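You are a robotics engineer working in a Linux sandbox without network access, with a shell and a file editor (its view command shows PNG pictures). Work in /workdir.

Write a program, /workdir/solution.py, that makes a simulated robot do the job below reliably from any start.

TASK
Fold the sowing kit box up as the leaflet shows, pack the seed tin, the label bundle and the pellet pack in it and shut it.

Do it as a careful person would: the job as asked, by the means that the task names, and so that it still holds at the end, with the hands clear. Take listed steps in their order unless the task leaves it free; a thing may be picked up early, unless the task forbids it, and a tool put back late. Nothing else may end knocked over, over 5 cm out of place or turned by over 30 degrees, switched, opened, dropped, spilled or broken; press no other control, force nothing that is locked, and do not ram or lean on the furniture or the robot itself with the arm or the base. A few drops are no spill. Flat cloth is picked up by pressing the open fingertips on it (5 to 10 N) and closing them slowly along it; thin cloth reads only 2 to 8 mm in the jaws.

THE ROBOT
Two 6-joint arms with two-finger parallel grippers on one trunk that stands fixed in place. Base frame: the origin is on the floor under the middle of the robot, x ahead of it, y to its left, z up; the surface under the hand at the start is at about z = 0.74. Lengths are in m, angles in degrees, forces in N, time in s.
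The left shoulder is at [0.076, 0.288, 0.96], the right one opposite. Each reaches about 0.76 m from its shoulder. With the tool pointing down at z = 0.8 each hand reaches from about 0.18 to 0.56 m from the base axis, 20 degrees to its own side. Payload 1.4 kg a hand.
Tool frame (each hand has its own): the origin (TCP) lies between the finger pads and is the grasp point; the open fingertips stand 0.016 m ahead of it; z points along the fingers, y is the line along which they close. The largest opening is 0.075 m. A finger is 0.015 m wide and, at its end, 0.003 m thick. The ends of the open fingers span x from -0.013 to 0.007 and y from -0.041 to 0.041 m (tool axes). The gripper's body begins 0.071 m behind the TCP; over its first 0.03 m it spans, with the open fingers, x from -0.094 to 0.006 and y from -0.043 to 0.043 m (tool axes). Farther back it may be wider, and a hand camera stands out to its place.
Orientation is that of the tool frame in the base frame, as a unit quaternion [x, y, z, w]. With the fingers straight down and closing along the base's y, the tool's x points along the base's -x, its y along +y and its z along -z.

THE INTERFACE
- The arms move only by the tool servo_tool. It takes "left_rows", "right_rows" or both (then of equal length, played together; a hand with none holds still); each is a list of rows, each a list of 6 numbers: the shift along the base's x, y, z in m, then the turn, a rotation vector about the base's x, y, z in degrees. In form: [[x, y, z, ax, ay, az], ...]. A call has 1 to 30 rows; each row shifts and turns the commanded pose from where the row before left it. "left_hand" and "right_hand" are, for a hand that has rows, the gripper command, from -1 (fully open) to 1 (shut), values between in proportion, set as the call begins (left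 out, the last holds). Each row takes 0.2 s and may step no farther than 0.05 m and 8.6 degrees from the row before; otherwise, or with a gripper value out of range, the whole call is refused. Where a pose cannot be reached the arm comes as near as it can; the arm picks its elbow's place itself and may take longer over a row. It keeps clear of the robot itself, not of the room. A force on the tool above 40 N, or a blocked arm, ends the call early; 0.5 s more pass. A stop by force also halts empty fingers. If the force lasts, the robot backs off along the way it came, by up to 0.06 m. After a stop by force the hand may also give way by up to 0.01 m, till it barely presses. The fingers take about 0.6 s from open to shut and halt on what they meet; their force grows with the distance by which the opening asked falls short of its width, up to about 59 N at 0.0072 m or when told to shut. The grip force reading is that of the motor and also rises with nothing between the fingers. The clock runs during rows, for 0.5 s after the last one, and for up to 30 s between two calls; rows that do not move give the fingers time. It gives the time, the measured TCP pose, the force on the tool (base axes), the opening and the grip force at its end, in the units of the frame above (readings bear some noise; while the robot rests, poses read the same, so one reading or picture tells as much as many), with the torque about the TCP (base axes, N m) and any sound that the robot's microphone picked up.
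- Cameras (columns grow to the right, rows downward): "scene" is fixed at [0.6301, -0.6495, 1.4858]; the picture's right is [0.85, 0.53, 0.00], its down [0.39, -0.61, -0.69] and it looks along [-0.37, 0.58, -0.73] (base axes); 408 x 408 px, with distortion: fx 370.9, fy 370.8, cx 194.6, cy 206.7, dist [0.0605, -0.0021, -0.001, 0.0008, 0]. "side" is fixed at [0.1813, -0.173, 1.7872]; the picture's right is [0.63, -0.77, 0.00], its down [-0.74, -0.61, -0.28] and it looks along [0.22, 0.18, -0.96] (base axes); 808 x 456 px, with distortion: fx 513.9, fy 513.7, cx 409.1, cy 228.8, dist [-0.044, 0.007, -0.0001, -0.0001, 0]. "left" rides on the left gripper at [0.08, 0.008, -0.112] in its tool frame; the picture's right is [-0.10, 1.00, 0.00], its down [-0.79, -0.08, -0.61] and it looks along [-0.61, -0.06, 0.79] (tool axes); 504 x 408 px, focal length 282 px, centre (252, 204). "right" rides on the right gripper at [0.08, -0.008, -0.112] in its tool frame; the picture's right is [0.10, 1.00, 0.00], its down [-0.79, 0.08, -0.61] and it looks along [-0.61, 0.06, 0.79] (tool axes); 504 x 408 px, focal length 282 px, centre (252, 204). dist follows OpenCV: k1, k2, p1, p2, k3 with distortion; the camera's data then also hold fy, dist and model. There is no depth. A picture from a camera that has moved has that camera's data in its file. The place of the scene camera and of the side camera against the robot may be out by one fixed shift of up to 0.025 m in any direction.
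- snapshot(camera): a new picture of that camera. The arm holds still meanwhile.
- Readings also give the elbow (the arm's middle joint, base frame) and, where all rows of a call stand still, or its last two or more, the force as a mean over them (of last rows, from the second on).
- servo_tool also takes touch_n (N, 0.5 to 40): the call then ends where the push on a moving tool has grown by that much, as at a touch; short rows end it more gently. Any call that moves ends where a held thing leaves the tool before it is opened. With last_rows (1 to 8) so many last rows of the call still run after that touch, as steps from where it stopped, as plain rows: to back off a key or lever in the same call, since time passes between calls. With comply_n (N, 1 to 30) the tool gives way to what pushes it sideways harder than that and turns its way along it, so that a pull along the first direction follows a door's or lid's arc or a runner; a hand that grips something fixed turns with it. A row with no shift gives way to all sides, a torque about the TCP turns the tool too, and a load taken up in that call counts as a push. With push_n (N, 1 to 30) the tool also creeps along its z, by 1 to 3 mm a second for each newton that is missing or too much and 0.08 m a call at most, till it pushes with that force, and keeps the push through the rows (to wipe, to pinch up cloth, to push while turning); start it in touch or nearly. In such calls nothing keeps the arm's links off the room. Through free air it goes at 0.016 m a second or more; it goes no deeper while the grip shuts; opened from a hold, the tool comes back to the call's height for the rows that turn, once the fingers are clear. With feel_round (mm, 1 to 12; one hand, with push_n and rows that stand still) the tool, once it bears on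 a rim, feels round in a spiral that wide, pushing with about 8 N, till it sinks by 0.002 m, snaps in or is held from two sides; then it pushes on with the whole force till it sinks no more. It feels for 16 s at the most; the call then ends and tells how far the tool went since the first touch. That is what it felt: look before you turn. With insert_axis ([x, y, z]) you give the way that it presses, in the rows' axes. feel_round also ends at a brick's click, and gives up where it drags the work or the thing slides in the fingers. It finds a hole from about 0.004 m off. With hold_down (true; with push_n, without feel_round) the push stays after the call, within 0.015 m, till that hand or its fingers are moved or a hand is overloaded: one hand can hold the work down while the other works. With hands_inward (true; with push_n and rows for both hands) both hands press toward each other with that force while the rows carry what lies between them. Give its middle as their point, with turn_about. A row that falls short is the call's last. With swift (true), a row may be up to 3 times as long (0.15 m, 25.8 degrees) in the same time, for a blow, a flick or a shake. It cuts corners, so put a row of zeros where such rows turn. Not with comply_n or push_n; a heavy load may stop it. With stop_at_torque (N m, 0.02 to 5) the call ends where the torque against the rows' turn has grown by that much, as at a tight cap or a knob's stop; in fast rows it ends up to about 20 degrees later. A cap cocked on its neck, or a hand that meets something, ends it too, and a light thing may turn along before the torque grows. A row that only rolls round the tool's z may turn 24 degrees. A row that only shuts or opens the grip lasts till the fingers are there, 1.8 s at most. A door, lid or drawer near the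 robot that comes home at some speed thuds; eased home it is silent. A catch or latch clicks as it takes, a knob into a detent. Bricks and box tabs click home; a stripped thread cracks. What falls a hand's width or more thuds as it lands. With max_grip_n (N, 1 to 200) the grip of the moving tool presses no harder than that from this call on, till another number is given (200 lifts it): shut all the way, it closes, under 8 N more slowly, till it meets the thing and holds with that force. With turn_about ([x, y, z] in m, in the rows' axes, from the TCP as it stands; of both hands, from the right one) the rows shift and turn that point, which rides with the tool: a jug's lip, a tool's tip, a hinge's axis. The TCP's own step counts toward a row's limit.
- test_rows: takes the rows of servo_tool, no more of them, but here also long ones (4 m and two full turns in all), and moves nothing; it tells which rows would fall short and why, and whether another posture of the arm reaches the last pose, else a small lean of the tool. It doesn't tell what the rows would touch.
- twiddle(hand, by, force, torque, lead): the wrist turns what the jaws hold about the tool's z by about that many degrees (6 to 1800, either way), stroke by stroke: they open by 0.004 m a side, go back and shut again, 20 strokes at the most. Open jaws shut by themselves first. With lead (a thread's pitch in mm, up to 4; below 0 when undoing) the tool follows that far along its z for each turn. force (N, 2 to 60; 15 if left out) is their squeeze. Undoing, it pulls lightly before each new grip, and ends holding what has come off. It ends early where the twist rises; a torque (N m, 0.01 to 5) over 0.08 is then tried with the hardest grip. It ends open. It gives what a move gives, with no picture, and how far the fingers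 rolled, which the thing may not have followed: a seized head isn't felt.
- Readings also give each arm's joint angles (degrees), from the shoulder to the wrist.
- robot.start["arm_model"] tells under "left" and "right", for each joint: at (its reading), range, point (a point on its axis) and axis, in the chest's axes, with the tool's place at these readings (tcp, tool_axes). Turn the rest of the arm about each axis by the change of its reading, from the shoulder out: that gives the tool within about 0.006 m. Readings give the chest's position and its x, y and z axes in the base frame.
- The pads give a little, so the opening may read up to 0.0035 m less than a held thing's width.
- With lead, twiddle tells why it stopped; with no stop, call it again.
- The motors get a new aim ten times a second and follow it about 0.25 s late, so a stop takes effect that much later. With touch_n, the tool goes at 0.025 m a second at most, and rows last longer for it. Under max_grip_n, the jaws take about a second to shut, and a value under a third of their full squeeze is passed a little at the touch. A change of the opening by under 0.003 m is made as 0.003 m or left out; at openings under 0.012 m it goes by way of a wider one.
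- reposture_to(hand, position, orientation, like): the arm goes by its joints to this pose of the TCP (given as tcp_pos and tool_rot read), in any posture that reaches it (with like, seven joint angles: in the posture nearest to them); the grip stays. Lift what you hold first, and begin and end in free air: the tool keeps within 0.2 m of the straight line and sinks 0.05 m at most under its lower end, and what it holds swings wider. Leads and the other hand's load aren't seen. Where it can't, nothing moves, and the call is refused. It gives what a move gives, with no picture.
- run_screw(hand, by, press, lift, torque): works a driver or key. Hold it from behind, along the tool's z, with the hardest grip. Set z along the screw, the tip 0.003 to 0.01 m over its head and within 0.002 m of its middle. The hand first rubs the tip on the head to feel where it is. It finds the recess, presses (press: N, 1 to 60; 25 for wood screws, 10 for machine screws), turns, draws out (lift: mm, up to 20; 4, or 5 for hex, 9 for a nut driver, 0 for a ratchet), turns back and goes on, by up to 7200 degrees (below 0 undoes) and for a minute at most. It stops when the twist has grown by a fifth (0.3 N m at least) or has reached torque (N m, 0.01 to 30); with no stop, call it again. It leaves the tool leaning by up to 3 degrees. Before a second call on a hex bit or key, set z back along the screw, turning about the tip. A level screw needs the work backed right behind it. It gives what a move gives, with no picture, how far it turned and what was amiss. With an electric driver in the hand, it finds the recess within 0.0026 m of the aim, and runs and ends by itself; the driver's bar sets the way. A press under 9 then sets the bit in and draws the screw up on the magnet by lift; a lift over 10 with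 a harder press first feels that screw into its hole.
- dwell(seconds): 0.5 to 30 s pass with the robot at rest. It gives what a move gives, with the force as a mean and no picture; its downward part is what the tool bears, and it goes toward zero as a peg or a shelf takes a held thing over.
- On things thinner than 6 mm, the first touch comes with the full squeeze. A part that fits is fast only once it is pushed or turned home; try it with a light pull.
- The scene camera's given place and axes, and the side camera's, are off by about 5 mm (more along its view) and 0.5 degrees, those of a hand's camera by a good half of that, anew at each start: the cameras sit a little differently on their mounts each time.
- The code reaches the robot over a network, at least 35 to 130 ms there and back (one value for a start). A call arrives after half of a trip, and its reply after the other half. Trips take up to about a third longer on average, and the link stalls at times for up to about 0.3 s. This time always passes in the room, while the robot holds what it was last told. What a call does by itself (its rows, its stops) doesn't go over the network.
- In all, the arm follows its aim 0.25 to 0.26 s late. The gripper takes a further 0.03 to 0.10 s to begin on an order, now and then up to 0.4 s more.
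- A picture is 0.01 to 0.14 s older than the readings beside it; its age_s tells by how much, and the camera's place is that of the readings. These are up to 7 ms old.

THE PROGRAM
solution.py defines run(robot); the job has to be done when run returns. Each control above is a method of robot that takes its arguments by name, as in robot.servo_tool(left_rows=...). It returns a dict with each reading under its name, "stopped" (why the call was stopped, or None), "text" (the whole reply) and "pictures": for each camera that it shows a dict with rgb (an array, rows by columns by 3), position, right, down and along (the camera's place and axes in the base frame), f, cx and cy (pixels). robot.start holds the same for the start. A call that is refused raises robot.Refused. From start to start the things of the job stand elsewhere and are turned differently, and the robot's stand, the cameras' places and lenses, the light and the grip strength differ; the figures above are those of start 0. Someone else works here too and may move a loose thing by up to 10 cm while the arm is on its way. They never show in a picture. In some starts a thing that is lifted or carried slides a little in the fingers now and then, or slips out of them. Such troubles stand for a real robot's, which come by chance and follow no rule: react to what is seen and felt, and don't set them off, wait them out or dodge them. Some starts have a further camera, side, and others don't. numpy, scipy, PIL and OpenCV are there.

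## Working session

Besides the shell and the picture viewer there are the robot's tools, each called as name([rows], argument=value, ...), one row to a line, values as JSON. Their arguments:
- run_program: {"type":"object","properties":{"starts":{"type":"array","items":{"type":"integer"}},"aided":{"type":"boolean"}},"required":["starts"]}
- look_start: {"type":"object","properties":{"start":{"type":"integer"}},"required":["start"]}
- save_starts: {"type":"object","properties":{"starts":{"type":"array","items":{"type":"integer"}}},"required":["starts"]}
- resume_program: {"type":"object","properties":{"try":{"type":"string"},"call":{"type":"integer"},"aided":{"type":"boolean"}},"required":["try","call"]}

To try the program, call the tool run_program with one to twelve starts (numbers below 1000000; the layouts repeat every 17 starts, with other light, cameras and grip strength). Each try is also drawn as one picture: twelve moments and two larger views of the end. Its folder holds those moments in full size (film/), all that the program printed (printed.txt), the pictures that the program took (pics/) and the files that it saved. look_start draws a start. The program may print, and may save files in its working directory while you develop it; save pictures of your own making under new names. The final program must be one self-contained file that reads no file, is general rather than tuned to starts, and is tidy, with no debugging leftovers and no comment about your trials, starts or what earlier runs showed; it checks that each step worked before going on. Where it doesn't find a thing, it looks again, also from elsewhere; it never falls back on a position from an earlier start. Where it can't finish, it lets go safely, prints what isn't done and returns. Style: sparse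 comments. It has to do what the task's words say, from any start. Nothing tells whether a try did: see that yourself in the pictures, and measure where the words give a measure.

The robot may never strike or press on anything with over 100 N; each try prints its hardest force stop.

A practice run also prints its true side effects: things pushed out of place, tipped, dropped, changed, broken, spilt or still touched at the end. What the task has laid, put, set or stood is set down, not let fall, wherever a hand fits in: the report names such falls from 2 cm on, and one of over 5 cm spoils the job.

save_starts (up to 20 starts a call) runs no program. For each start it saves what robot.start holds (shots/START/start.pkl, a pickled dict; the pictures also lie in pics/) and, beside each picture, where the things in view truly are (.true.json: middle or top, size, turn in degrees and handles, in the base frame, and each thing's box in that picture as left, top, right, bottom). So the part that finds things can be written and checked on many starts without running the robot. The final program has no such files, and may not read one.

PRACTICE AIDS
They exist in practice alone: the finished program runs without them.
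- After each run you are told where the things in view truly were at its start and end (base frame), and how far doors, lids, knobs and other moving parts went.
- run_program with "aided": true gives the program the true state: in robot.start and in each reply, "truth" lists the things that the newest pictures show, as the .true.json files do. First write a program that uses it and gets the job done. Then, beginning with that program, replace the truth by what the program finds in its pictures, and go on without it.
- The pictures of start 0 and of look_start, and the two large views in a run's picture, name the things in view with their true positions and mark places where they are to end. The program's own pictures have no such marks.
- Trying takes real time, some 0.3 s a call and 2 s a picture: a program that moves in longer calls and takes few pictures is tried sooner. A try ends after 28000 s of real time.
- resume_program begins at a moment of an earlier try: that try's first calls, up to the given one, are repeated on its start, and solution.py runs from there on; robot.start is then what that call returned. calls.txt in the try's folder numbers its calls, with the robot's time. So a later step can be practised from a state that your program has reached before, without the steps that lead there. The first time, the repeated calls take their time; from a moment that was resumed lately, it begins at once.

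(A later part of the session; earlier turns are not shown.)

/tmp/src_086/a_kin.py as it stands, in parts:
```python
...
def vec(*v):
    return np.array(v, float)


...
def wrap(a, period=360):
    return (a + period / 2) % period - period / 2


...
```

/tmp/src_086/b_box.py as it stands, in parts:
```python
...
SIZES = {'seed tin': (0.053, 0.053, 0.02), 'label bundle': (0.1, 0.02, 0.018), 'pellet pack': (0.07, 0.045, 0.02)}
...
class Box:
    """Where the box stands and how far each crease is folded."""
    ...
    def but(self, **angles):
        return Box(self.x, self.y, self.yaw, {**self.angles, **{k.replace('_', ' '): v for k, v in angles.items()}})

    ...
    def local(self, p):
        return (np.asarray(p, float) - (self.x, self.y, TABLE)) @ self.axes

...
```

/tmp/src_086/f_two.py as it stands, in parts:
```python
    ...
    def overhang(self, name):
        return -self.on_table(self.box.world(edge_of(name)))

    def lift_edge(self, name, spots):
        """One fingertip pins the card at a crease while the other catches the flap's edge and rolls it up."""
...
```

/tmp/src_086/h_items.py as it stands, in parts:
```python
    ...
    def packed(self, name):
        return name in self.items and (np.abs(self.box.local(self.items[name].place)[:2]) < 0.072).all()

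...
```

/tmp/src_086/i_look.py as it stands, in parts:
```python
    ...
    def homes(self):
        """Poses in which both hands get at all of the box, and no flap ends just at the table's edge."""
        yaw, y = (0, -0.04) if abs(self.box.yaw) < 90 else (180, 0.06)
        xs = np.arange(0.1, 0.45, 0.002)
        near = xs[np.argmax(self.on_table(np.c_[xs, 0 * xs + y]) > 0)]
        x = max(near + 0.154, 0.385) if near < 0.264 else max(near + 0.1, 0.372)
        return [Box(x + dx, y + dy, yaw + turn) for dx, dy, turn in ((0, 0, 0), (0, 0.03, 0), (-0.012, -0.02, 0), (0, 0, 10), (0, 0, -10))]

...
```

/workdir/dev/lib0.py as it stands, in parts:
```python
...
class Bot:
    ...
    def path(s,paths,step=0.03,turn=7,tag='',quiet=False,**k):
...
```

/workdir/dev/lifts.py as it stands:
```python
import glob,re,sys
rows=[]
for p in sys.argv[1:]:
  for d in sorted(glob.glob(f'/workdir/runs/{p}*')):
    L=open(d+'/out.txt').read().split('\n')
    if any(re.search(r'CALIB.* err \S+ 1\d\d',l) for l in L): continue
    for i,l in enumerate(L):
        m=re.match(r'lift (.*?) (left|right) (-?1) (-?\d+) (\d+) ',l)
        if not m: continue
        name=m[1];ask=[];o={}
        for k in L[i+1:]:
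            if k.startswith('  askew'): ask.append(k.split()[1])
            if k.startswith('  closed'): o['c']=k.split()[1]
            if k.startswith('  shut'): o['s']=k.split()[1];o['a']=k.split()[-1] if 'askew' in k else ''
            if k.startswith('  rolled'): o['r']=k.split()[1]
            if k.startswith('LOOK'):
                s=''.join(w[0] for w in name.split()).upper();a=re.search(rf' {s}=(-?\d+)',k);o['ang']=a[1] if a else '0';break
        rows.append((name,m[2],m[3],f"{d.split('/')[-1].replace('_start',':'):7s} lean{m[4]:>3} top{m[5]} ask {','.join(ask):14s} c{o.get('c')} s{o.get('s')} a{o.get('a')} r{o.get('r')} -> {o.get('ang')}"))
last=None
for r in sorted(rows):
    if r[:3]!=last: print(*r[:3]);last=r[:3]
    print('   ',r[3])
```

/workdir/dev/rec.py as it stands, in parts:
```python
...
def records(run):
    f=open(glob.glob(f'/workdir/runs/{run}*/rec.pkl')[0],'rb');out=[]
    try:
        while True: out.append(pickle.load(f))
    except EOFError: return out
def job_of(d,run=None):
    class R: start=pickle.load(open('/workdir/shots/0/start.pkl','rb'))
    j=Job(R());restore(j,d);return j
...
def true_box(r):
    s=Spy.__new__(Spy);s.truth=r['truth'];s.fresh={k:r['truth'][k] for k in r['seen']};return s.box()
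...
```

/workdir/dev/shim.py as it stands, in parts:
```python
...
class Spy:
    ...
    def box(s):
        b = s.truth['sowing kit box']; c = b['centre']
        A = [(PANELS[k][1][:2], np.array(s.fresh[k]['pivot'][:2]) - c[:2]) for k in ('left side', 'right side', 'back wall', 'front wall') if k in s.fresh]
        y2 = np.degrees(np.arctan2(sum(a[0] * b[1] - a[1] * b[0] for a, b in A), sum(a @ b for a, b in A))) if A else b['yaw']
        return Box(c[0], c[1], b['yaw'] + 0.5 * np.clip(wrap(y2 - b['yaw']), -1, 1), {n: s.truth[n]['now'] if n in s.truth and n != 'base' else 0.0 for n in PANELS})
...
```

```bash
cd /workdir && sed -n '/def lift_edge/,$p' src/f_two.py; python dev/lifts.py 086 | cut -c1-200 | grep -v "wing\|flap" | head -60
```

```text
    def lift_edge(self, name, spots):
        """One fingertip pins the card at a crease while the other catches the flap's edge and rolls it up."""
        arms, box = self.arms, self.box
        _, crease, out, _ = PANELS[name]
        inset, reach = 0.003, reach_of(name)
        width, span = reach + inset + 0.012, reach * cosd(box.angles[name]) - 0.005
        parked = {h: arm_spheres(OTHER[h], PARK[OTHER[h]], WIDE) for h in HANDS}
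        if -0.013 < self.overhang(name) < 0.004:
            raise OutOfReach(f'the {name} ends at the edge of the table')

        def pad(R, flip, opening, share=1.0):
            return vec(low_corner(R), -flip * (opening / 2 + 0.001) * (2 * share - 1), TIP)

        options = []
        for hand, flip, lean, spot, top in itertools.product(HANDS, (1, -1), range(-28, 29, 7), spots, (55, 48, 42)):
            place = box.world(crease + spot * np.cross(out, EZ) - inset * out + CARD / 2 * EZ)
            R = box.axes @ astride(out, np.linspace(-3, top, 4), lean, flip)
            point = pad(R[0], flip, width)
            q, margin = ik(hand, place - R @ point, R)
            if margin.min() > 2 and self.on_table(place) > 0.016:
                aims = pressing(hand, place, R, point, 20)
                margin = min(margin.min(), joint_room(aims).min() + 3, 500 * trunk_gap(arm_spheres(hand, aims, WIDE)).min())
                weak = max(19 - most_press(hand, q[0], point), 0)
                cost = lean ** 2 / 40 + 30 * abs(spot - spots[0]) + 1.5 * weak + (55 - top) ** 2 / 30
                keywords = dict(width=width, slabs=box.slabs(box.flat() + [name]), other=parked[hand])
                options.append((cost, hand, q, margin + 7 * (margin > 3), keywords, (hand, flip, lean, top, place)))
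        hand, flip, lean, top, place = self.choose(options, 'the ' + name)
        say('lift', name, hand, flip, lean, top, fmt(box.local(place) * 1e3))
        axis, level = box.hinge(name)[1], box.axes @ astride(out, -2.8, lean, flip)
        R = rot(axis, self.trim[name]) @ level

        def at(place, roll, opening, press, share=1.0):
            axes, point = rot(axis, roll) @ R, pad(R, flip, opening, share)
            return pressing(hand, place + axes @ (point - pad(R, flip, opening)), axes, point, press)

        def anchor():
            return arms.point(hand, pad(R, flip, arms.width(hand)))

        self.park(OTHER[hand])
        self.travel(hand, at(place + 0.06 * EZ, 0, width, 0), width)
        lead = arms.settle(hand, place + 0.008 * EZ, R, pad(R, flip, width))
        arms.move(hand, at(place + lead, 0, width, 2), step=0.004)
        place = np.r_[anchor()[:2], place[2]]
        for _ in range(3):
            arms.move(hand, at(place, 0, width, 19, 0.7), step=0.012)
            askew = rotvec(arms.pose(hand)[1] @ level.T) @ axis - 0.4 - self.trim[name]
            say('  askew', round(askew, 1))
            if abs(askew) < 1.2:
                break
            R = rot(axis, -np.clip(askew, -2.5, 2.5)) @ R
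        place = np.r_[anchor()[:2], place[2]] + 0.004 * box.axes @ out
        arms.move(hand, [at(place, 0, span, 19, 0.7)] * 3, span, step=0.003, max_grip_n=26)
        say('  closed', round(arms.width(hand) * 1e3, 1), round(arms.reading[hand + '_grip_force']), 'asked', round(span * 1e3, 1))
        arms.move(hand, [at(anchor(), 0, span, 19, 0.85)] * 3, 0, max_grip_n=15)
        held = arms.width(hand)
        say('  shut', round(held * 1e3, 1), round(arms.reading[hand + '_grip_force']), 'askew', round(rotvec(arms.pose(hand)[1] @ level.T) @ axis, 1))
        place, roll = anchor(), (top + 3) * (held > span - 0.005)
        arms.move(hand, [at(place, a, held, 19) for a in np.linspace(0, roll, 14)[1:]])
        say('  rolled', round(arms.width(hand) * 1e3, 1), round(arms.reading[hand + '_grip_force']))
        # A next try leans more on the finger that slipped.
        self.trim[name] += 0.8 if not roll else -1.0 * (arms.width(hand) < held - 0.015)
        arms.move(hand, at(anchor(), roll, held, 5), min(arms.width(hand) + 0.004, WIDE), step=0.012, max_grip_n=200)
        arms.move(hand, [at(anchor(), roll, width, 3)] * 2, width)
        place = anchor() - 0.004 * box.axes @ out
        arms.move(hand, [at(place + h * EZ, roll * share, width, 0) for h, share in ((0.006, 1), (0.012, 0.6), (0.03, 0.2), (0.07, 0))])
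        self.box = box.bent({name: 17})
inner wall left 1
    086:50  lean  7 top48 ask 0.3            c43.2 s43.2 a0.6 r42.3 -> 18
inner wall right -1
    086:34  lean -7 top48 ask 0.5            c44.1 s43.8 a0.5 r42.3 -> 18
    086:35  lean -7 top48 ask 0.4            c44.2 s44.2 a0.6 r42.3 -> 18
    086:36  lean -7 top48 ask 0.4            c44.6 s44.5 a0.6 r42.4 -> 18
    086:37  lean -7 top48 ask 0.4            c43.4 s43.1 a0.3 r41.2 -> 19
    086:41  lean -7 top55 ask 1.0            c44.6 s44.6 a0.7 r42.1 -> 25
    086:42  lean -7 top48 ask 0.5            c43.5 s42.2 a0.3 r41.5 -> 19
    086:43  lean  0 top48 ask 0.4            c44.4 s44.4 a0.4 r42.5 -> 20
    086:46  lean -7 top48 ask 0.4            c42.8 s41.8 a0.5 r41.0 -> 19
    086:47  lean -7 top48 ask 0.7            c42.9 s41.9 a0.4 r41.3 -> 20
    086:49  lean  0 top48 ask 0.2            c44.1 s44.1 a-0.0 r42.5 -> 18
    086:34  lean  0 top48 ask 0.0            c38.1 s38.1 a-0.4 r36.3 -> 21
    086:35  lean  7 top48 ask 0.4            c38.4 s38.2 a0.5 r35.4 -> 21
    086:36  lean  7 top42 ask 0.5            c38.2 s38.2 a0.6 r36.2 -> 17
    086:37  lean  0 top42 ask 0.2            c38.7 s38.7 a0.2 r36.3 -> 18
    086:41  lean -7 top42 ask 1.2,0.3        c38.9 s38.9 a0.3 r36.2 -> 18
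    086:42  lean  7 top42 ask 0.2            c37.1 s35.0 a0.1 r35.0 -> 17
    086:43  lean  0 top42 ask 0.5            c38.5 s38.5 a1.0 r36.3 -> 18
    086:46  lean  0 top42 ask 0.1            c38.2 s38.2 a-0.3 r36.4 -> 17
    086:49  lean -7 top42 ask 0.2            c37.8 s37.4 a-0.2 r36.3 -> 18
    086:47  lean-14 top42 ask -0.7           c38.1 s38.2 a-0.6 r36.7 -> 18
    086:50  lean  0 top48 ask -0.4           c38.2 s38.2 a0.3 r36.3 -> 22
left side left -1
    086:35  lean -7 top42 ask 1.0            c44.5 s43.3 a0.8 r43.0 -> 14
left side left 1
    086:50  lean  0 top48 ask -0.2           c46.0 s46.0 a0.2 r43.2 -> 21
left side right 1
    086:34  lean  0 top42 ask 0.4            c46.2 s45.9 a0.2 r43.8 -> 17
    086:36  lean  0 top42 ask 0.3            c46.8 s46.7 a0.1 r43.3 -> 16
    086:37  lean  0 top42 ask 0.2            c45.6 s45.6 a0.2 r44.0 -> 16
    086:41  lean  7 top42 ask -2.1,-0.7      c44.6 s40.8 a-0.3 r40.5 -> 12
    086:42  lean  0 top42 ask 0.4            c46.2 s45.9 a0.3 r44.2 -> 17
    086:43  lean  7 top42 ask 0.4            c44.4 s44.0 a0.2 r43.3 -> 16
    086:44  lean 21 top42 ask -0.3           c45.8 s45.8 a-0.6 r43.7 -> 17
    086:46  lean  0 top42 ask 0.5            c47.0 s46.8 a0.3 r43.6 -> 16
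    086:47  lean 14 top42 ask -0.2           c46.5 s46.5 a-0.2 r44.2 -> 17
    086:49  lean  7 top48 ask 0.5            c46.4 s46.4 a0.4 r43.7 -> 21
    086:34  lean  0 top48 ask 0.0            c39.3 s39.3 a-0.4 r36.3 -> 20
    086:35  lean  0 top48 ask 0.3            c39.9 s39.8 a0.3 r36.4 -> 21
    086:36  lean  0 top48 ask 0.1            c40.1 s40.1 a0.3 r36.1 -> 21
    086:37  lean  0 top48 ask 0.2            c40.3 s40.3 a0.2 r35.7 -> 21
    086:41  lean  0 top48 ask -0.0           c43.2 s42.9 a-0.0 r35.4 -> 22
    086:42  lean  0 top48 ask 0.3            c39.8 s39.8 a0.6 r35.4 -> 22
    086:43  lean  0 top48 ask 0.3            c40.3 s40.3 a0.1 r35.9 -> 22
    086:46  lean  0 top48 ask 0.0            c39.6 s39.6 a-0.4 r36.2 -> 21
    086:47  lean  7 top48 ask 0.3            c40.7 s40.6 a0.0 r35.7 -> 22
    086:49  lean  0 top48 ask 0.2            c40.2 s39.8 a-0.2 r36.3 -> 20
    086:50  lean  0 top48 ask 0.1            c40.4 s40.4 a-0.3 r36.3 -> 21
    086:47  lean  0 top48 ask -0.1           c39.0 s38.9 a0.8 r35.1 -> 23
    086:34  lean  0 top48 ask -0.2           c38.4 s38.4 a0.8 r36.3 -> 21
    086:35  lean  0 top48 ask -0.8           c38.1 s38.1 a0.3 r36.0 -> 22
    086:36  lean  0 top48 ask -0.6           c37.6 s37.6 a-0.1 r36.0 -> 21
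    086:37  lean  0 top48 ask -0.8           c37.5 s37.5 a-0.0 r36.3 -> 21
    086:41  lean  0 top48 ask -1.8,-0.1      c37.0 s36.7 a0.7 r36.2 -> 22
    086:42  lean  0 top48 ask -0.4           c38.1 s38.1 a0.8 r0.0 -> 19
    086:43  lean  0 top48 ask -1.2           c37.7 s37.4 a-1.0 r36.3 -> 22
    086:46  lean  0 top48 ask -0.4           c36.4 s36.2 a0.5 r35.6 -> 22
    086:49  lean  7 top48 ask -0.3           c38.6 s38.6 a0.7 r35.9 -> 22
```

```bash
cd /workdir && W=200 ./seg 086_start44 108 165 | cut -c1-200
```

```text
#108 R[-100 -31 24] w47 f[2 1 -7] LS=17
#109 R[-107 -30 30] w64 f[-1 0 -4]
#110 R[-112 -29 75] w64 f[-1 -2 0]
#111 R[-131 -144 215] w0 f[0 0 0]  box 416 -42 0.0
#113 L[-128 140 219] w0 f[0 0 -1]  box 416 -42 0.1
LOOK #114 t253 cpu1.2 box 414 -43 0.5 err -1.6 -1.0 0.4 LS=17 t pack[7 -2]1
STEP lift the right side 1
lift right side right 1 0 55 [78.5 -30.0 3.0]
#115 L[-54 429 249] w0 f[0 0 1]  box 416 -42 0.0
#116 R[109 -31 61] w64 f[0 0 0]  box 416 -42 0.1
#117 R[112 -29 14] w64 f[-1 0 0]
#118 R[110 -30 10] w64 f[-1 0 0]
#119 R[109 -31 4] w63 f[1 1 -4]
#120 R[108 -33 2] w63 f[2 0 -19]
  askew -0.1
#121 R[105 -33 2] w46 f[-1 -1 -18] RS=1 box 417 -42 0.1
  closed 45.8 8 asked 43.8
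#122 R[106 -33 2] w45 f[-1 0 -20] RS=0
  shut 44.8 11 askew 0.4
#123 R[85 -36 3] w0 f[0 -1 -6]  box 416 -44 0.2
  rolled 0.0 21
#124 R[88 -36 7] w4 f[0 -1 -3]  box 415 -44 0.0
#125 R[103 -35 31] w63 f[0 0 -2]
#126 R[109 -35 68] w63 f[-3 -2 0]  box 414 -44 -0.1
#127 R[9 -95 222] w0 f[0 0 -1]
#129 L[8 96 224] w0 f[1 0 -1]  box 414 -44 0.0
LOOK #130 t290 cpu1.5 box 414 -45 0.1 err 0.0 -1.2 0.1 LS=17 t pack[7 -2]1
STEP lift the right side 2
lift right side right 1 -7 55 [78.5 -30.0 3.0]
#131 L[-51 431 250] w0 f[-1 -1 -2]  box 414 -44 -0.1
#132 R[112 -26 63] w64 f[-3 0 0]
#133 R[112 -25 12] w64 f[1 1 -1]
#134 R[111 -26 6] w64 f[2 0 -3]
#135 R[110 -29 3] w64 f[4 3 -20]
  askew -0.2
#136 R[106 -28 2] w44 f[0 0 -18]  box 416 -45 0.1
  closed 44.1 3 asked 43.8
#137 R[108 -28 2] w41 f[1 0 -18]
  shut 40.6 9 askew -0.4
#138 R[89 -29 3] w0 f[-1 -1 -5]  box 416 -46 -0.1
  rolled 0.0 39
#139 R[93 -31 7] w4 f[-1 0 -3]  box 415 -46 -0.2
#140 R[112 -32 32] w63 f[2 1 -4]
#141 R[115 -33 67] w63 f[2 1 1]
#142 R[8 -96 221] w0 f[0 0 0]
#144 L[7 96 225] w0 f[1 0 0]  box 415 -46 -0.1
LOOK #145 t325 cpu1.5 box 415 -47 -0.1 err -0.3 -1.3 0.0 LS=17 t pack[7 -2]1
STEP lift the right side 3
lift right side right 1 -7 48 [78.5 -30.0 3.0]
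#146 L[-53 434 249] w0 f[0 1 1]  box 415 -46 -0.2
#147 R[110 -25 62] w64 f[1 2 1]
#148 R[111 -24 11] w64 f[4 2 0]
#149 R[113 -25 11] w64 f[-3 -2 1]
#150 R[111 -27 7] w64 f[2 1 -2]
#151 R[110 -25 8] w64 f[0 0 0]
#152 R[111 -26 6] w63 f[0 1 -6]
#153 R[109 -28 4] w63 f[5 1 -19]
  askew -0.3
#154 R[110 -28 2] w44 f[-2 0 -18]  box 416 -47 0.0
  closed 44.4 0 asked 43.8
#155 R[112 -27 3] w34 f[-2 -1 -18]  box 417 -47 0.0
  shut 33.6 11 askew -1.0
#156 R[114 -28 2] w30 f[0 0 -18]
  rolled 29.7 12
#157 R[117 -28 4] w34 f[4 1 -6]  box 415 -46 -0.2
#158 R[111 -29 6] w63 f[0 -1 -5]
#159 R[110 -28 67] w64 f[-1 0 0]  box 411 -46 -1.0
#160 R[15 -97 221] w0 f[0 0 0]
#162 L[11 94 224] w0 f[1 0 1]  box 411 -46 -1.1
LOOK #163 t362 cpu1.5 box 411 -47 -1.0 err -0.1 -1.4 0.2 LS=17 t pack[7 -2]1
STEP lift the right side 4
lift right side right 1 -7 48 [78.5 -30.0 3.0]
#164 L[-57 434 250] w0 f[-1 0 0]  box 411 -46 -1.0
#165 R[114 -26 64] w64 f[-3 -1 0]
```

```bash
cd /workdir && cat dev/lifts.py; python dev/lifts.py 086 085 084 083 082 | awk '/^[a-z]/{on=($0~/right side/)} on' | cut -c1-120; sed -n '/^def pressing/,/^def most_press/p;/^def most_press/,/^$/p' src/a_kin.py
```

```text
import glob,re,sys
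rows=[]
for p in sys.argv[1:]:
  for d in sorted(glob.glob(f'/workdir/runs/{p}*')):
    L=open(d+'/out.txt').read().split('\n')
    if any(re.search(r'CALIB.* err \S+ 1\d\d',l) for l in L): continue
    for i,l in enumerate(L):
        m=re.match(r'lift (.*?) (left|right) (-?1) (-?\d+) (\d+) ',l)
        if not m: continue
        name=m[1];ask=[];o={}
        for k in L[i+1:]:
            if k.startswith('  askew'): ask.append(k.split()[1])
            if k.startswith('  closed'): o['c']=k.split()[1]
            if k.startswith('  shut'): o['s']=k.split()[1];o['a']=k.split()[-1] if 'askew' in k else ''
            if k.startswith('  rolled'): o['r']=k.split()[1]
            if k.startswith('LOOK'):
                s=''.join(w[0] for w in name.split()).upper();a=re.search(rf' {s}=(-?\d+)',k);o['ang']=a[1] if a else '0';break
        rows.append((name,m[2],m[3],f"{d.split('/')[-1].replace('_start',':'):7s} lean{m[4]:>3} top{m[5]} ask {','.join(ask):14s} c{o.get('c')} s{o.get('s')} a{o.get('a')} r{o.get('r')} -> {o.get('ang')}"))
last=None
for r in sorted(rows):
    if r[:3]!=last: print(*r[:3]);last=r[:3]
    print('   ',r[3])
right side left -1
    085:33  lean  0 top42 ask 0.6,0.6,0.4    c46.1 s44.6 a-0.3 r43.6 -> 15
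    086:50  lean  0 top42 ask 0.3            c47.1 s47.0 a-0.0 r43.8 -> 16
right side right -1
    085:24  lean -7 top48 ask -0.4           c44.6 s44.2 a-0.1 r43.5 -> 20
    085:31  lean -7 top48 ask 0.1            c45.6 s44.9 a0.1 r43.3 -> 21
    086:34  lean -7 top48 ask -0.2           c44.4 s44.1 a0.1 r43.5 -> 20
    086:35  lean -7 top48 ask -0.2           c44.9 s44.7 a0.4 r43.7 -> 21
    086:36  lean  0 top48 ask -0.3           c46.1 s46.1 a0.3 r43.5 -> 20
    086:37  lean  0 top48 ask -0.2           c46.2 s46.2 a0.1 r43.7 -> 20
    086:41  lean -7 top48 ask 2.8,0.3        c47.8 s46.4 a0.8 r43.5 -> 22
    086:42  lean -7 top48 ask -0.5           c46.2 s46.2 a0.0 r43.5 -> 21
    086:43  lean -7 top48 ask -0.4           c46.2 s46.2 a-0.0 r43.7 -> 21
    086:46  lean  0 top48 ask -0.3           c45.4 s45.4 a-0.1 r43.8 -> 22
right side right 1
    085:27  lean  0 top55 ask -0.0           c45.9 s45.3 a0.3 r24.0 -> 22
    085:28  lean  0 top55 ask 0.0            c45.7 s45.7 a0.3 r43.2 -> 24
    085:30  lean  0 top55 ask 0.3            c46.9 s46.9 a0.4 r42.8 -> 24
    086:44  lean  0 top55 ask -0.1           c45.8 s44.8 a0.4 r0.0 -> 0
    086:44  lean -7 top48 ask -0.1           c44.1 s37.4 a-0.5 r34.7 -> 0
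    086:44  lean -7 top48 ask -0.3           c44.4 s33.6 a-1.0 r29.7 -> 0
    086:44  lean -7 top55 ask -0.0           c45.8 s45.8 a-0.1 r8.0 -> 4
    086:44  lean -7 top55 ask -0.2           c44.1 s40.6 a-0.4 r0.0 -> 0
    086:44  lean -7 top55 ask -0.3           c44.4 s39.5 a-0.2 r0.0 -> 4
    086:44  lean -7 top55 ask -0.6           c45.1 s37.4 a-0.8 r33.6 -> 5
    086:47  lean  0 top55 ask -0.4           c45.8 s45.1 a0.4 r43.3 -> 25
    086:49  lean -7 top55 ask -0.2           c46.0 s46.0 a0.7 r43.7 -> 24
```

```bash
cd /workdir && python dev/lifts.py 07 08 | awk '/^[a-z]/{k=$0; next} {n[k]++; split($0,a,"-> "); if (a[2]<11) {f[k]++}} END{for (k in n) print k, n[k], f[k]+0}' | sort; python dev/lifts.py 07 08 | awk '/^[a-z]/{k=$0; next} {split($0,a,"-> "); if (a[2]<11) print k, $0}' | cut -c1-130; sed -n '/def homes/,/^$/p' src/*.py; cat dev/plan.py | head -40
```

```text
inner wall left 1 3 0
inner wall right -1 35 9
left lid wing left -1 21 1
left lid wing left 1 4 0
left lid wing right -1 3 0
left side left -1 4 3
left side left 1 3 0
left side right 1 33 5
lid flap left 1 24 0
lid flap right -1 3 0
right lid wing left -1 6 1
right lid wing left 1 51 8
right lid wing right 1 3 0
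right side left -1 3 0
right side right -1 21 0
right side right 1 19 10
inner wall right -1     085:24  lean  0 top48 ask 0.9,0.8,0.7    c42.3 s36.3 a-0.5 r0.0 -> 0
inner wall right -1     085:24  lean -7 top48 ask 0.9,0.8,0.8    c41.9 s33.6 a-0.7 r29.2 -> 0
inner wall right -1     085:24  lean -7 top48 ask 1.0,0.8,0.7    c41.9 s33.1 a-0.9 r27.4 -> 0
inner wall right -1     085:24  lean -7 top48 ask 1.0,1.0,0.3    c42.6 s35.4 a-0.4 r32.4 -> 0
inner wall right -1     085:24  lean-14 top42 ask 1.1,1.1,0.4    c43.2 s36.8 a-0.4 r0.0 -> 0
inner wall right -1     085:30  lean -7 top48 ask 1.1,0.9,0.2    c42.2 s32.6 a-0.6 r26.2 -> 0
inner wall right -1     085:30  lean -7 top55 ask 1.1,1.1,0.2    c43.2 s33.3 a-0.7 r26.5 -> 0
inner wall right -1     085:30  lean-14 top48 ask 1.1,0.8,0.1    c41.5 s31.3 a-0.9 r24.1 -> 0
inner wall right -1     085:31  lean -7 top48 ask 0.7,0.6,0.5    cNone sNone aNone rNone -> 0
left lid wing left -1     081:3   lean  0 top42 ask                c36.8 s33.6 a r0.0 -> 0
left side left -1     085:18  lean -7 top42 ask 1.1,0.8,0.1    c44.2 s32.3 a-0.4 r25.9 -> -0
left side left -1     085:18  lean -7 top42 ask 1.1,0.9,0.3    c46.4 s34.6 a-0.2 r26.9 -> -0
left side left -1     085:18  lean-14 top42 ask 1.4,1.0,0.4    c43.5 s29.1 a-0.8 r23.4 -> -0
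left side right 1     085:24  lean  7 top42 ask 0.9,0.6,0.6    c44.2 s38.4 a-0.4 r33.6 -> -0
left side right 1     085:26  lean  0 top42 ask 0.9,0.7,0.3    c43.9 s38.6 a-0.5 r33.6 -> 0
left side right 1     085:26  lean  7 top42 ask 0.9,0.8,0.0    c44.6 s35.5 a-0.6 r31.0 -> 0
left side right 1     085:26  lean  7 top42 ask 1.0,0.9,0.1    c43.7 s32.9 a-0.6 r30.7 -> 0
left side right 1     085:26  lean  7 top42 ask 1.1,0.8,0.5    c43.7 s36.5 a-0.5 r30.7 -> 0
right lid wing left -1     077:7   lean  0 top48 ask                c37.5 s37.2 a r0.0 -> 3
right lid wing left 1     077:7   lean  0 top48 ask                c36.3 s36.0 a r0.0 -> 0
right lid wing left 1     081:3   lean  0 top48 ask                c38.4 s38.4 a r0.0 -> 0
right lid wing left 1     081:3   lean  0 top48 ask                c38.4 s38.4 a r8.0 -> 7
right lid wing left 1     081:6   lean  0 top48 ask                c36.4 s29.3 a r0.0 -> 0
right lid wing left 1     081:6   lean  0 top48 ask                c40.9 s40.9 a r0.0 -> 0
right lid wing left 1     081:6   lean  7 top48 ask                c38.2 s37.8 a r0.0 -> 0
right lid wing left 1     082:6   lean  0 top48 ask                c36.5 s36.4 a r0.0 -> 0
right lid wing left 1     082:6   lean  0 top48 ask                c38.5 s38.5 a r0.0 -> 0
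right side right 1     077:13  lean  0 top55 ask                c46.4 s46.4 a r9.6 -> 6
right side right 1     077:13  lean  0 top55 ask                cNone sNone aNone rNone -> 0
right side right 1     079:10  lean  0 top55 ask                cNone sNone aNone rNone -> 0
right side right 1     086:44  lean  0 top55 ask -0.1           c45.8 s44.8 a0.4 r0.0 -> 0
right side right 1     086:44  lean -7 top48 ask -0.1           c44.1 s37.4 a-0.5 r34.7 -> 0
right side right 1     086:44  lean -7 top48 ask -0.3           c44.4 s33.6 a-1.0 r29.7 -> 0
right side right 1     086:44  lean -7 top55 ask -0.0           c45.8 s45.8 a-0.1 r8.0 -> 4
right side right 1     086:44  lean -7 top55 ask -0.2           c44.1 s40.6 a-0.4 r0.0 -> 0
right side right 1     086:44  lean -7 top55 ask -0.3           c44.4 s39.5 a-0.2 r0.0 -> 4
right side right 1     086:44  lean -7 top55 ask -0.6           c45.1 s37.4 a-0.8 r33.6 -> 5
    def homes(self):
        """Poses in which both hands get at all of the box, and no flap ends just at the table's edge."""
        yaw, y = (0, -0.04) if abs(self.box.yaw) < 90 else (180, 0.06)
        xs = np.arange(0.1, 0.45, 0.002)
        near = xs[np.argmax(self.on_table(np.c_[xs, 0 * xs + y]) > 0)]
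        x = max(near + 0.154, 0.385) if near < 0.264 else max(near + 0.1, 0.372)
        return [Box(x + dx, y + dy, yaw + turn) for dx, dy, turn in ((0, 0, 0), (0, 0.03, 0), (-0.012, -0.02, 0), (0, 0, 10), (0, 0, -10))]

"""Offline planning helpers: exec the sources with a fake robot."""
import glob,pickle,sys,time
import numpy as np
G={'__name__':'sol','MOCK':True,'STATE_BYTES':None}
src=''.join(open(f).read() for f in sorted(glob.glob('/workdir/src/*.py')))+open('/workdir/dev/shim.py').read()
exec(compile(src,'src','exec'),G);globals().update({k:v for k,v in G.items() if not k.startswith('__')})
LOG=[]
G['say']=lambda *a:LOG.append(' '.join(map(str,a)))
class Planned(Exception): pass
def planner(box,leaflet=((0.616,-0.056),(0.530,0.362)),edge=0.15):
    class R: start=pickle.load(open('/workdir/shots/0/start.pkl','rb'))
    job=Job(R());job.box=box;job.leaflet=Leaflet(vec(*leaflet[0],TABLE),vec(*leaflet[1],TABLE))
    job.table=np.array([[-1,0,edge],[1,0,-1.],[0,1,-1],[0,-1,-1]])
    def stop(*a,**k): raise Planned
    job.take_hold=job.let_go=job.park=stop
    pair=job.pair
    def spy(*a,**k):
        r=pair(*a,**k);LOG.append(f'score {r[2]:.1f}');return r
    job.pair=spy
    return job
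def attempt(box,fn,*a,**k):
    LOG.clear();job=planner(box,**k);t=time.time()
    try: getattr(job,fn)(*a)
    except Planned: pass
    except Trouble as e: LOG.append('NO')
    return ' '.join(LOG)+f' ({time.time()-t:.1f}s)'
TRAY=dict(left_side=89,right_side=89,left_front_ear=90,right_front_ear=90,left_back_ear=85,right_back_ear=85,front_wall=90,wall_top=88,inner_wall=92)
def why(box,fn,*a):
    job=planner(box)
    def pair(works,spots,states,press,push,what):
        for w in sorted(works,key=lambda w:w[1]-worth(w[0]))[:8]: print('  work room %.1f cost %.1f'%w[:2],[x for x in w[6] if np.ndim(x)==0])
        for h in HANDS:
            f=job.stances(h,spots,states,press);print('  stances',h,len(f),[(round(x[0],1),fmt(box.local(x[2][1])*1e3,0),fmt(-x[2][2][:,2]@box.axes,2)) for x in f[:3]])
            ws=sorted([w for w in works if w[2]!=h],key=lambda w:w[1]-worth(w[0]))[:4]
            for w in ws:
                if f:
                    g=sphere_gap(arm_spheres(w[2],w[3],w[5])[:,None],arm_spheres(h,vec(*[x[1] for x in f]),0)[None]);i=np.argmax(g.min(0));print('     gaps',fmt(g[:,i]*1e3,0))
        raise Planned
    job.pair=pair
    try: getattr(job,fn)(*a)
```

```bash
cd /workdir && cat src/c_arms.py; sed -n '/^def solve/,$p' src/a_kin.py
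```

```text
class Trouble(Exception):
    pass


class OutOfReach(Trouble):
    pass


class Arms:
    """Both arms, moved along paths of joint readings."""

    def __init__(self, robot):
        self.robot = robot
        self.reading = robot.start
        MEASURED.update(NOMINAL)
        self.aim = {h: self.read(h) for h in HANDS}
        self.adrift = dict.fromkeys(HANDS, 0)
        self.fleeing, self.clicks = False, 0

    def call(self, control, **arguments):
        try:
            reply = getattr(self.robot, control)(**arguments)
        except self.robot.Refused as refusal:
            raise Trouble(f'{control} was refused: {refusal}') from None
        self.clicks += str(reply.get('heard')).count('click')
        return reply

    def read(self, hand):
        return vec(*self.reading[hand + '_tcp_pos']), Rot.from_quat(self.reading[hand + '_tool_rot']).as_matrix()

    def width(self, hand):
        return self.reading[hand + '_width']

    def joints(self, hand):
        return ik(hand, *self.read(hand), NOMINAL)[0]

    def aimed(self, hand):
        return ik(hand, *self.aim[hand], NOMINAL)[0]

    def pose(self, hand):
        return fk(hand, self.joints(hand))

    def point(self, hand, point):
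        p, R = self.pose(hand)
        return p + R @ point

    def spheres(self, hand):
        return arm_spheres(hand, self.joints(hand), self.width(hand))

    def force(self, hand, point):
        """The force that the hand puts on what it touches, from how far the joints give."""
        q = self.joints(hand)
        weight = 1 / vec(0.5, 0.5, 0.5, 0.07, 0.07, 0.07)
        torque = STIFFNESS * np.radians(self.aimed(hand) - q)
        return np.linalg.lstsq(jacobian(hand, q, point) * weight[:, None], weight * torque, rcond=None)[0]

    def run(self, paths, widths=None, step=0.03, turn=6.0, carry=False, **options):
        """Plays the paths together. Card that slips from between the fingers is no reason to stop."""
        at = dict(self.aim)
        rows, knots = {h: [] for h in paths}, []
        for i in range(max(len(path) for path in paths.values())):
            moves = {}
            for h, path in paths.items():
                p, R = fk(h, path[min(i, len(path) - 1)], NOMINAL)
                moves[h] = np.r_[p - at[h][0], rotvec(R @ at[h][1].T)]
                at[h] = p, R
            size = max(max(np.linalg.norm(m[:3]) / step, np.linalg.norm(m[3:]) / turn) for m in moves.values())
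            n = max(int(np.ceil(size - 1e-6)), 1)
            knots += [i] * n
            for h, m in moves.items():
                rows[h] += [(m / n).tolist()] * n
        grips = {h + '_hand': float(np.clip(1 - 2 * w / WIDE, -1, 1)) for h, w in (widths or {}).items()}
        for first in range(0, len(knots), 30):
            self.reading = self.call('servo_tool', **{h + '_rows': r[first:first + 30] for h, r in rows.items()}, **grips, **options)
            stop = self.reading['stopped']
            if stop:
                done = knots[first + int((re.findall(r'row (\d+)', stop) or [1])[0]) - 1]
                rest = {h: paths[h][min(done, len(paths[h]) - 1):] if h in paths else [self.aimed(h)] for h in HANDS}
                self.aim, self.adrift = {h: self.read(h) for h in HANDS}, dict.fromkeys(HANDS, 0)
                if carry or 'left the tool' not in stop:
                    raise Trouble(stop)
                return self.run(rest, widths, step, turn, **options)
            for h in paths:
                short = ''.join(str(v) for k, v in self.reading.items() if k.startswith(h + ' hand out'))
                self.adrift[h] += sum(float(m) + float(d) / 500 for m, d in re.findall(r'by ([\d.]+) m and ([\d.]+) deg', short))
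        self.aim = at
        if max(self.adrift[h] for h in paths) > 0.015 and not self.fleeing:
            raise Trouble('an arm fell short of its way')

    def rehome(self, hand, q):
        """Goes to a posture by an absolute order, after which the aim is known exactly again."""
        p, R = fk(hand, q, NOMINAL)
        self.reading = self.call('reposture_to', hand=hand, position=p.tolist(), orientation=Rot.from_matrix(R).as_quat().tolist())
        self.aim[hand], self.adrift[hand] = self.read(hand) if self.reading['stopped'] else (p, R), 0

    def move(self, hand, path, width=None, **options):
        self.run({hand: np.atleast_2d(path)}, None if width is None else {hand: width}, **options)

    def jaws(self, hand, width, force=200, wait=4):
        """Opens or shuts the jaws where the hand is and waits till they rest."""
        self.move(hand, [self.aimed(hand)] * wait, width, max_grip_n=force)
        for _ in range(5):
            before = self.width(hand)
            self.move(hand, [self.aimed(hand)])
            if abs(self.width(hand) - before) < 0.0007:
                break
        return self.width(hand)

    def settle(self, hand, where, R, point, tolerance=0.0012, lead=0, **options):
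        """Brings a point of the tool to a place in free air and returns the aim's lead."""
        for _ in range(5):
            self.move(hand, solve(hand, where + lead, R, point), step=0.015, **options)
            error = where - self.point(hand, point)
            if np.linalg.norm(error * (1, 1, 0.4)) < tolerance:
                break
            lead = lead + 0.6 * error
        return lead


def solve(hand, where, R, point, force=None):
    """Joint angles that put a point of the tool somewhere, and press there with a force."""
    q = ik(hand, where - apply(R, point), R)[0]
    return q if force is None else q + np.degrees(apply(jacobian(hand, q, point), force) / STIFFNESS)


def most_press(hand, q, point):
    """The hardest push down that keeps the aim near enough to the tool for the arm not to count as blocked."""
    J = jacobian(hand, q, point)
    return 0.085 / np.linalg.norm((J * (J[..., 2] / STIFFNESS)[..., None]).sum(-2), axis=-1)


def pressing(hand, where, R, point, press, push=0):
    q = solve(hand, where, R, point)
    J = jacobian(hand, q, point)
    give = apply(J, push - np.minimum(press, most_press(hand, q, point))[..., None] * EZ) / STIFFNESS
    return q + np.degrees(give) / np.maximum(np.linalg.norm((J * give[..., None]).sum(-2), axis=-1, keepdims=True) / 0.087, 1)
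```

```bash
cd /workdir && grep -h "SURVEY\|^home\|table" runs/086_start44/out.txt | head -5 | cut -c1-250; cat > dev/lo.py <<'EOF'
import sys
sys.path.insert(0,'/workdir/dev')
from rec import *
import rec
print([k for k in dir(rec) if not k.startswith('_')][:0])
EOF
sed -n 1,60p dev/rec.py
```

```text
SURVEY #23 t58 cpu7.3 box 456 175 2.9 err 0.0 0.1 0.7  ed tin[1 0] bundle[3 1]1 t pack[2 -0]0
import sys;sys.path.insert(0,'/workdir/dev')
from plan import *
import cv2,json
def records(run):
    f=open(glob.glob(f'/workdir/runs/{run}*/rec.pkl')[0],'rb');out=[]
    try:
        while True: out.append(pickle.load(f))
    except EOFError: return out
def job_of(d,run=None):
    class R: start=pickle.load(open('/workdir/shots/0/start.pkl','rb'))
    j=Job(R());restore(j,d);return j
def views_of(r,j):
    V=[]
    for h,p,w in r['shots']:
        p=dict(p);p['rgb']=cv2.imdecode(np.frombuffer(p['rgb'],'u1'),1)
        v=View(h,p,j.eyes.mounts[h],w,j.eyes.tints.get(h));j.eyes.tints[h]=v.tint;j.eyes.place(v);V.append(v)
    return V
def true_box(r):
    s=Spy.__new__(Spy);s.truth=r['truth'];s.fresh={k:r['truth'][k] for k in r['seen']};return s.box()
def draw(v,box=None,items=(),k=1):
    im=cv2.resize(np.clip(v.rgb,0,255).astype('u1'),None,fx=k,fy=k,interpolation=cv2.INTER_CUBIC)
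    if box:
        p,uv,n,o,outer,_=v.edges(box,PANELS)
        for a,b in zip(uv,outer): cv2.circle(im,tuple((a*k*16-8).astype(int)),12,(255,0,0) if b else (0,255,0),-1,cv2.LINE_AA,4)
    for i in items:
        for sh in (1,0.22)[:1+('bundle' in i.name)]: cv2.polylines(im,[cv2.convexHull((v.project(i.points(sh))*k*16-8).astype('i4'))],True,(255,0,255),1,cv2.LINE_AA,4)
    return im
def save(ims,cols=3,name='m'):
    ims=list(ims);ims+=[0*ims[0]]*(-len(ims)%cols)
    cv2.imwrite(f'/workdir/pics/{name}.png',np.vstack([np.hstack(ims[i:i+cols]) for i in range(0,len(ims),cols)])[...,::-1])
```

```bash
cd /workdir && cat > dev/lo.py <<'EOF'
"""options of lift_edge at a recorded state"""
import sys
sys.path.insert(0,'/workdir/dev')
from rec import *
rs=records(sys.argv[1]);name=sys.argv[2].replace('_',' ')
r=[r for r in rs if r.get('state') and r['n']<=int(sys.argv[3])][-1] if 0 else None
print(rs[0].keys())
EOF
python dev/lo.py 086_start44 right_side 114; grep -n "def restore" -A16 dev/shim.py; sed -n 1,30p dev/far.py
```

```text
dict_keys(['kind', 'n', 'doing', 'before', 'after', 'shots', 'truth', 'seen'])
87:def restore(j, d):
88-    j.box = Box(*d['box']); j.home = d['home'] and Box(*d['home']); j.table = d['table']; j.leaflet = Leaflet(*d['leaflet'])
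89-    j.items = {n: Item(n, *v) for n, v in d['items'].items()}; j.arms.clicks, j.calibrated = d['flags']; j.righted = set(d.get('righted', ()))
90-    e = j.eyes; j.arms.adrift = dict(d['adrift'])
91-    if len(d['eyes'][0]) == 24:
92-        e.tints, e.mounts = d['eyes'][3:]; e.rig = e.known = np.concatenate([np.r_[r[:6], np.zeros(5), r[6:]] for r in d['eyes'][0].reshape(2, 12)])
93-    else: e.rig, e.known, e.certainty, e.tints, e.mounts = d['eyes']
94-    if j.home: MEASURED.update(e.builds())
95-def record(kind, **k):
96-    pickle.dump(dict(kind=kind, **k), open('rec.pkl', 'ab'))
97-class Stop(Exception): pass
98-class DevJob(Job):
99-    def __init__(j, robot):
100-        global STATE
101-        if STATES and not MOCK: STATE = min(STATES, key=lambda d: abs(d['reading']['t'] - robot.start['t']) + 1e3 * sum(np.linalg.norm(vec(*d['reading'][h + '_tcp_pos']) - robot.start[h + '_tcp_pos']) for h in HANDS))
102-        j.spy = spy = Spy(robot); spy.verbose = OPT['verbose']; j.shots = []; j.seen = {}
103-        if STATE and 'left' not in spy.start.get('pictures', {}) or STATE: spy.start = {**spy.start, 'pictures': pickle.loads(STATE['pictures'])}
"""Plays the planning of a far thing's way into the box without the robot."""
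import sys;sys.path.insert(0,'/workdir/dev')
from rec import *
def play(j,name,label=''):
    def park(h): raise Planned
    j.park=park; j.inspect=lambda n:j.items[n]
    def th(s): raise Planned
    j.take_hold=th
    out=[]
    for n in range(1,8):
        j.attempt=n;LOG.clear();t=time.time()
        try: j.pack(name)
        except Planned: pass
        except Trouble as e: out.append(str(e)); break
        l=LOG[-1]; out.append(l.replace(name,'')+' (%.0fs)'%(time.time()-t)); j.taken=None
        m=re.search(r'to \[(.*)\] (-?\d+)',l)
        if m: j.items[name]=Item(name,vec(*map(float,m[1].split()))/1e3,float(m[2]))
        else:
            w=vec(*map(float,re.findall(r'\[(.*?)\]',l)[-1].split()))/1e3; it=j.items[name]; j.items[name]=Item(name,it.place+w,it.yaw)
        if j.packed(name): break
    print(label,name,*out,sep='\n    ',flush=True)
if __name__=='__main__':
  for run in sys.argv[1:]:
    R=records(run); r=[x for x in R if x['kind']=='calibrate'][0]
    j=job_of(r['after']); h=j.home
    j.box=Box(h.x,h.y,h.yaw).but(**TRAY).but(back_wall=42,lid=2,lid_flap=58,left_lid_wing=103,right_lid_wing=103)
    for n in SIZES:
        if n in j.items: play(j,n,run+' '+fmt(j.items[n].place*1e3,0)+' %.0f'%j.items[n].yaw)
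```

```bash
cd /workdir && cat > dev/lo.py <<'EOF'
"""options of lift_edge at a recorded state"""
import sys
sys.path.insert(0,'/workdir/dev')
from rec import *
R=records(sys.argv[1]); r=[x for x in R if x['kind']=='calibrate'][0]
def options(j,name,spots):
    def choose(options,what):
        best={}
        for cost,hand,q,margin,kw,val in options:
            room=min(margin,20,j.room(hand,q,**kw))
            k=(val[0],val[1],val[3])
            if room>0 and margin>=2 and room-cost>best.get(k,(-99,))[0]: best[k]=(round(room-cost,1),round(room,1),round(cost,1),val[2],round(j.box.local(val[4])[1]*1e3))
        for k,v in sorted(best.items(),key=lambda kv:-kv[1][0]): print('    ',k,v)
        raise Planned
    j.choose=choose
    try: j.lift_edge(name,spots)
    except Planned: pass
    except Trouble as e: print(e)
j=job_of(r['after']); print(j.table, [ (round(h.x,3),h.y,h.yaw) for h in j.homes()])
for h in j.homes():
    j=job_of(r['after']);j.box=Box(h.x,h.y,h.yaw).but(left_side=17);print(round(h.x,3),h.y,h.yaw,'overhang',j.overhang('left side'))
    options(j,'right side',[0,0.03,-0.03])
EOF
python dev/lo.py 086_start44
```

```text
[[ 1.     -0.     -0.948 ]
 [ 0.      1.     -0.696 ]
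 [ 0.     -1.     -0.396 ]
 [-1.      0.      0.316 ]
 [-1.      0.0063  0.3156]
 [-0.9999 -0.0128  0.3155]
 [-0.9959 -0.0905  0.2868]] [(np.float64(0.418), -0.04, 0), (np.float64(0.418), -0.010000000000000002, 0), (np.float64(0.406), -0.06, 0), (np.float64(0.418), -0.04, 10), (np.float64(0.418), -0.04, -10)]
0.418 -0.04 0 overhang 0.028299999999999992
     ('right', 1, 55) (np.float64(9.7), np.float64(10.6), 0.9, 0, -30)
     ('right', 1, 48) (np.float64(8.3), np.float64(12.7), np.float64(4.4), -7, -30)
     ('right', 1, 42) (np.float64(4.2), np.float64(12.6), np.float64(8.4), -7, -30)
     ('right', -1, 55) (np.float64(-0.5), np.float64(11.4), 11.9, -21, -30)
     ('right', -1, 48) (np.float64(-2.2), np.float64(11.4), 13.6, -21, -30)
     ('right', -1, 42) (np.float64(-6.2), np.float64(11.4), 17.6, -21, -30)
0.418 -0.010000000000000002 0 overhang 0.028299999999999992
     ('right', 1, 48) (np.float64(0.0), np.float64(11.6), np.float64(11.5), -14, -30)
     ('right', 1, 55) (np.float64(-1.8), np.float64(2.4), np.float64(4.1), -7, -30)
     ('right', 1, 42) (np.float64(-3.9), np.float64(11.6), np.float64(15.5), -14, -30)
     ('right', -1, 55) (np.float64(-10.4), np.float64(11.1), np.float64(21.5), -28, -30)
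     ('right', -1, 48) (np.float64(-10.6), np.float64(12.6), np.float64(23.1), -28, -30)
     ('left', -1, 48) (np.float64(-12.0), np.float64(8.1), np.float64(20.1), 21, 30)
     ('left', -1, 42) (np.float64(-13.7), np.float64(10.4), np.float64(24.1), 21, 30)
     ('right', -1, 42) (np.float64(-14.6), np.float64(12.6), np.float64(27.1), -28, -30)
     ('left', -1, 55) (np.float64(-14.9), np.float64(3.6), np.float64(18.4), 21, 30)
0.406 -0.06 0 overhang 0.0405530776289133
     ('right', 1, 55) (np.float64(11.4), np.float64(12.3), 0.9, 0, -30)
     ('right', 1, 48) (np.float64(10.7), np.float64(14.4), 3.8, -7, -30)
     ('right', -1, 55) (np.float64(7.8), np.float64(13.6), 5.8, -14, -30)
     ('right', -1, 48) (np.float64(6.9), np.float64(14.3), 7.4, -14, -30)
     ('right', 1, 42) (np.float64(6.5), np.float64(14.3), 7.8, -7, -30)
     ('right', -1, 42) (np.float64(2.9), np.float64(14.3), 11.4, -14, -30)
0.418 -0.04 10 overhang 0.026608345066769012
     ('left', 1, 48) (np.float64(-11.9), np.float64(14.3), np.float64(26.1), 28, 30)
     ('right', 1, 55) (np.float64(-13.3), np.float64(2.7), np.float64(16.1), -21, -30)
     ('left', 1, 55) (np.float64(-13.4), np.float64(11.1), np.float64(24.5), 28, 30)
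     ('right', 1, 48) (np.float64(-15.0), np.float64(2.7), np.float64(17.7), -21, -30)
     ('left', 1, 42) (np.float64(-15.9), np.float64(14.3), np.float64(30.1), 28, 30)
     ('right', 1, 42) (np.float64(-19.0), np.float64(2.7), np.float64(21.7), -21, -30)
0.418 -0.04 -10 overhang 0.026320450217490743
     ('right', -1, 55) (np.float64(7.5), np.float64(13.3), 5.8, -14, -30)
     ('right', -1, 48) (np.float64(5.8), np.float64(13.3), 7.4, -14, -30)
     ('right', -1, 42) (2.4, 20, 17.6, -21, -30)
```

```bash
cd /workdir && cat > dev/pl.py <<'EOF'
"""true places of the things in the box after each packing step"""
import sys
sys.path.insert(0,'/workdir/dev')
from rec import *
for p in sys.argv[1:]:
  for d in sorted(glob.glob(f'/workdir/runs/{p}*')):
    run=d.split('/')[-1]
    try: R=records(run)
    except Exception: continue
    print(run)
    for r in R:
        if r['kind']=='look' and (r['doing'].startswith('pack') or r['doing'].startswith('shut')):
            b=true_box(r);j=job_of(r['after']);o=[]
            for n in SIZES:
                k=[k for k in r['truth'] if n in k]
                if not k or not j.packed(n): continue
                t=r['truth'][k[0]];c=vec(*t.get('middle',t.get('top')));l=b.local(c)*1e3;e=j.box.local(j.items[n].place)*1e3
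                o.append(f"{n.split()[1]:6s} {l[0]:4.0f},{l[1]:4.0f},{l[2]:3.0f} {wrap(t.get('turn',0)-b.yaw,180):4.0f} ({e[0]:4.0f},{e[1]:4.0f}){'' if k[0] in r['seen'] else '?'}")
            print('   ',r['doing'][:14].ljust(14),' | '.join(o))
EOF
python dev/pl.py 086 2>&1 | cut -c1-150 | awk '/^086/{n=0} /shut/{n++; if(n>1) next} 1'; grep -n "^SIZES" src/*.py
```

```text
086_start34
Traceback (most recent call last):
  File "/workdir/dev/pl.py", line 17, in <module>
    t=r['truth'][k[0]];c=vec(*t.get('middle',t.get('top')));l=b.local(c)*1e3;e=j.box.local(j.items[n].place)*1e3
                         ~~~^^^^^^^^^^^^^^^^^^^^^^^^^^^^^^^
TypeError: sol.vec() argument after * must be an iterable, not NoneType
src/b_box.py:9:SIZES = {'seed tin': (0.053, 0.053, 0.02), 'label bundle': (0.1, 0.02, 0.018), 'pellet pack': (0.07, 0.045, 0.02)}
```

```bash
cd /workdir && python - <<'EOF'
import sys;sys.path.insert(0,'dev')
from rec import *
R=records('086_start34');r=R[-1]
for k,v in r['truth'].items():
    if any(n in k for n in SIZES): print(k,v)
EOF
```

```text
seed tin {'name': 'seed tin', 'centre': [0.411, -0.066, 0.753], 'size': [0.053, 0.053, 0.02], 'yaw': 95.0, 'tilt': 0, 'foot_top_z': [0.743, 0.763]}
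label bundle {'name': 'label bundle', 'centre': [0.37, -0.017, 0.752], 'size': [0.1, 0.02, 0.018], 'yaw': 0.0, 'tilt': 0, 'foot_top_z': [0.743, 0.761]}
pellet pack {'name': 'pellet pack', 'centre': [0.353, -0.065, 0.753], 'size': [0.07, 0.045, 0.02], 'yaw': -90.0, 'tilt': 0, 'foot_top_z': [0.743, 0.763]}
```

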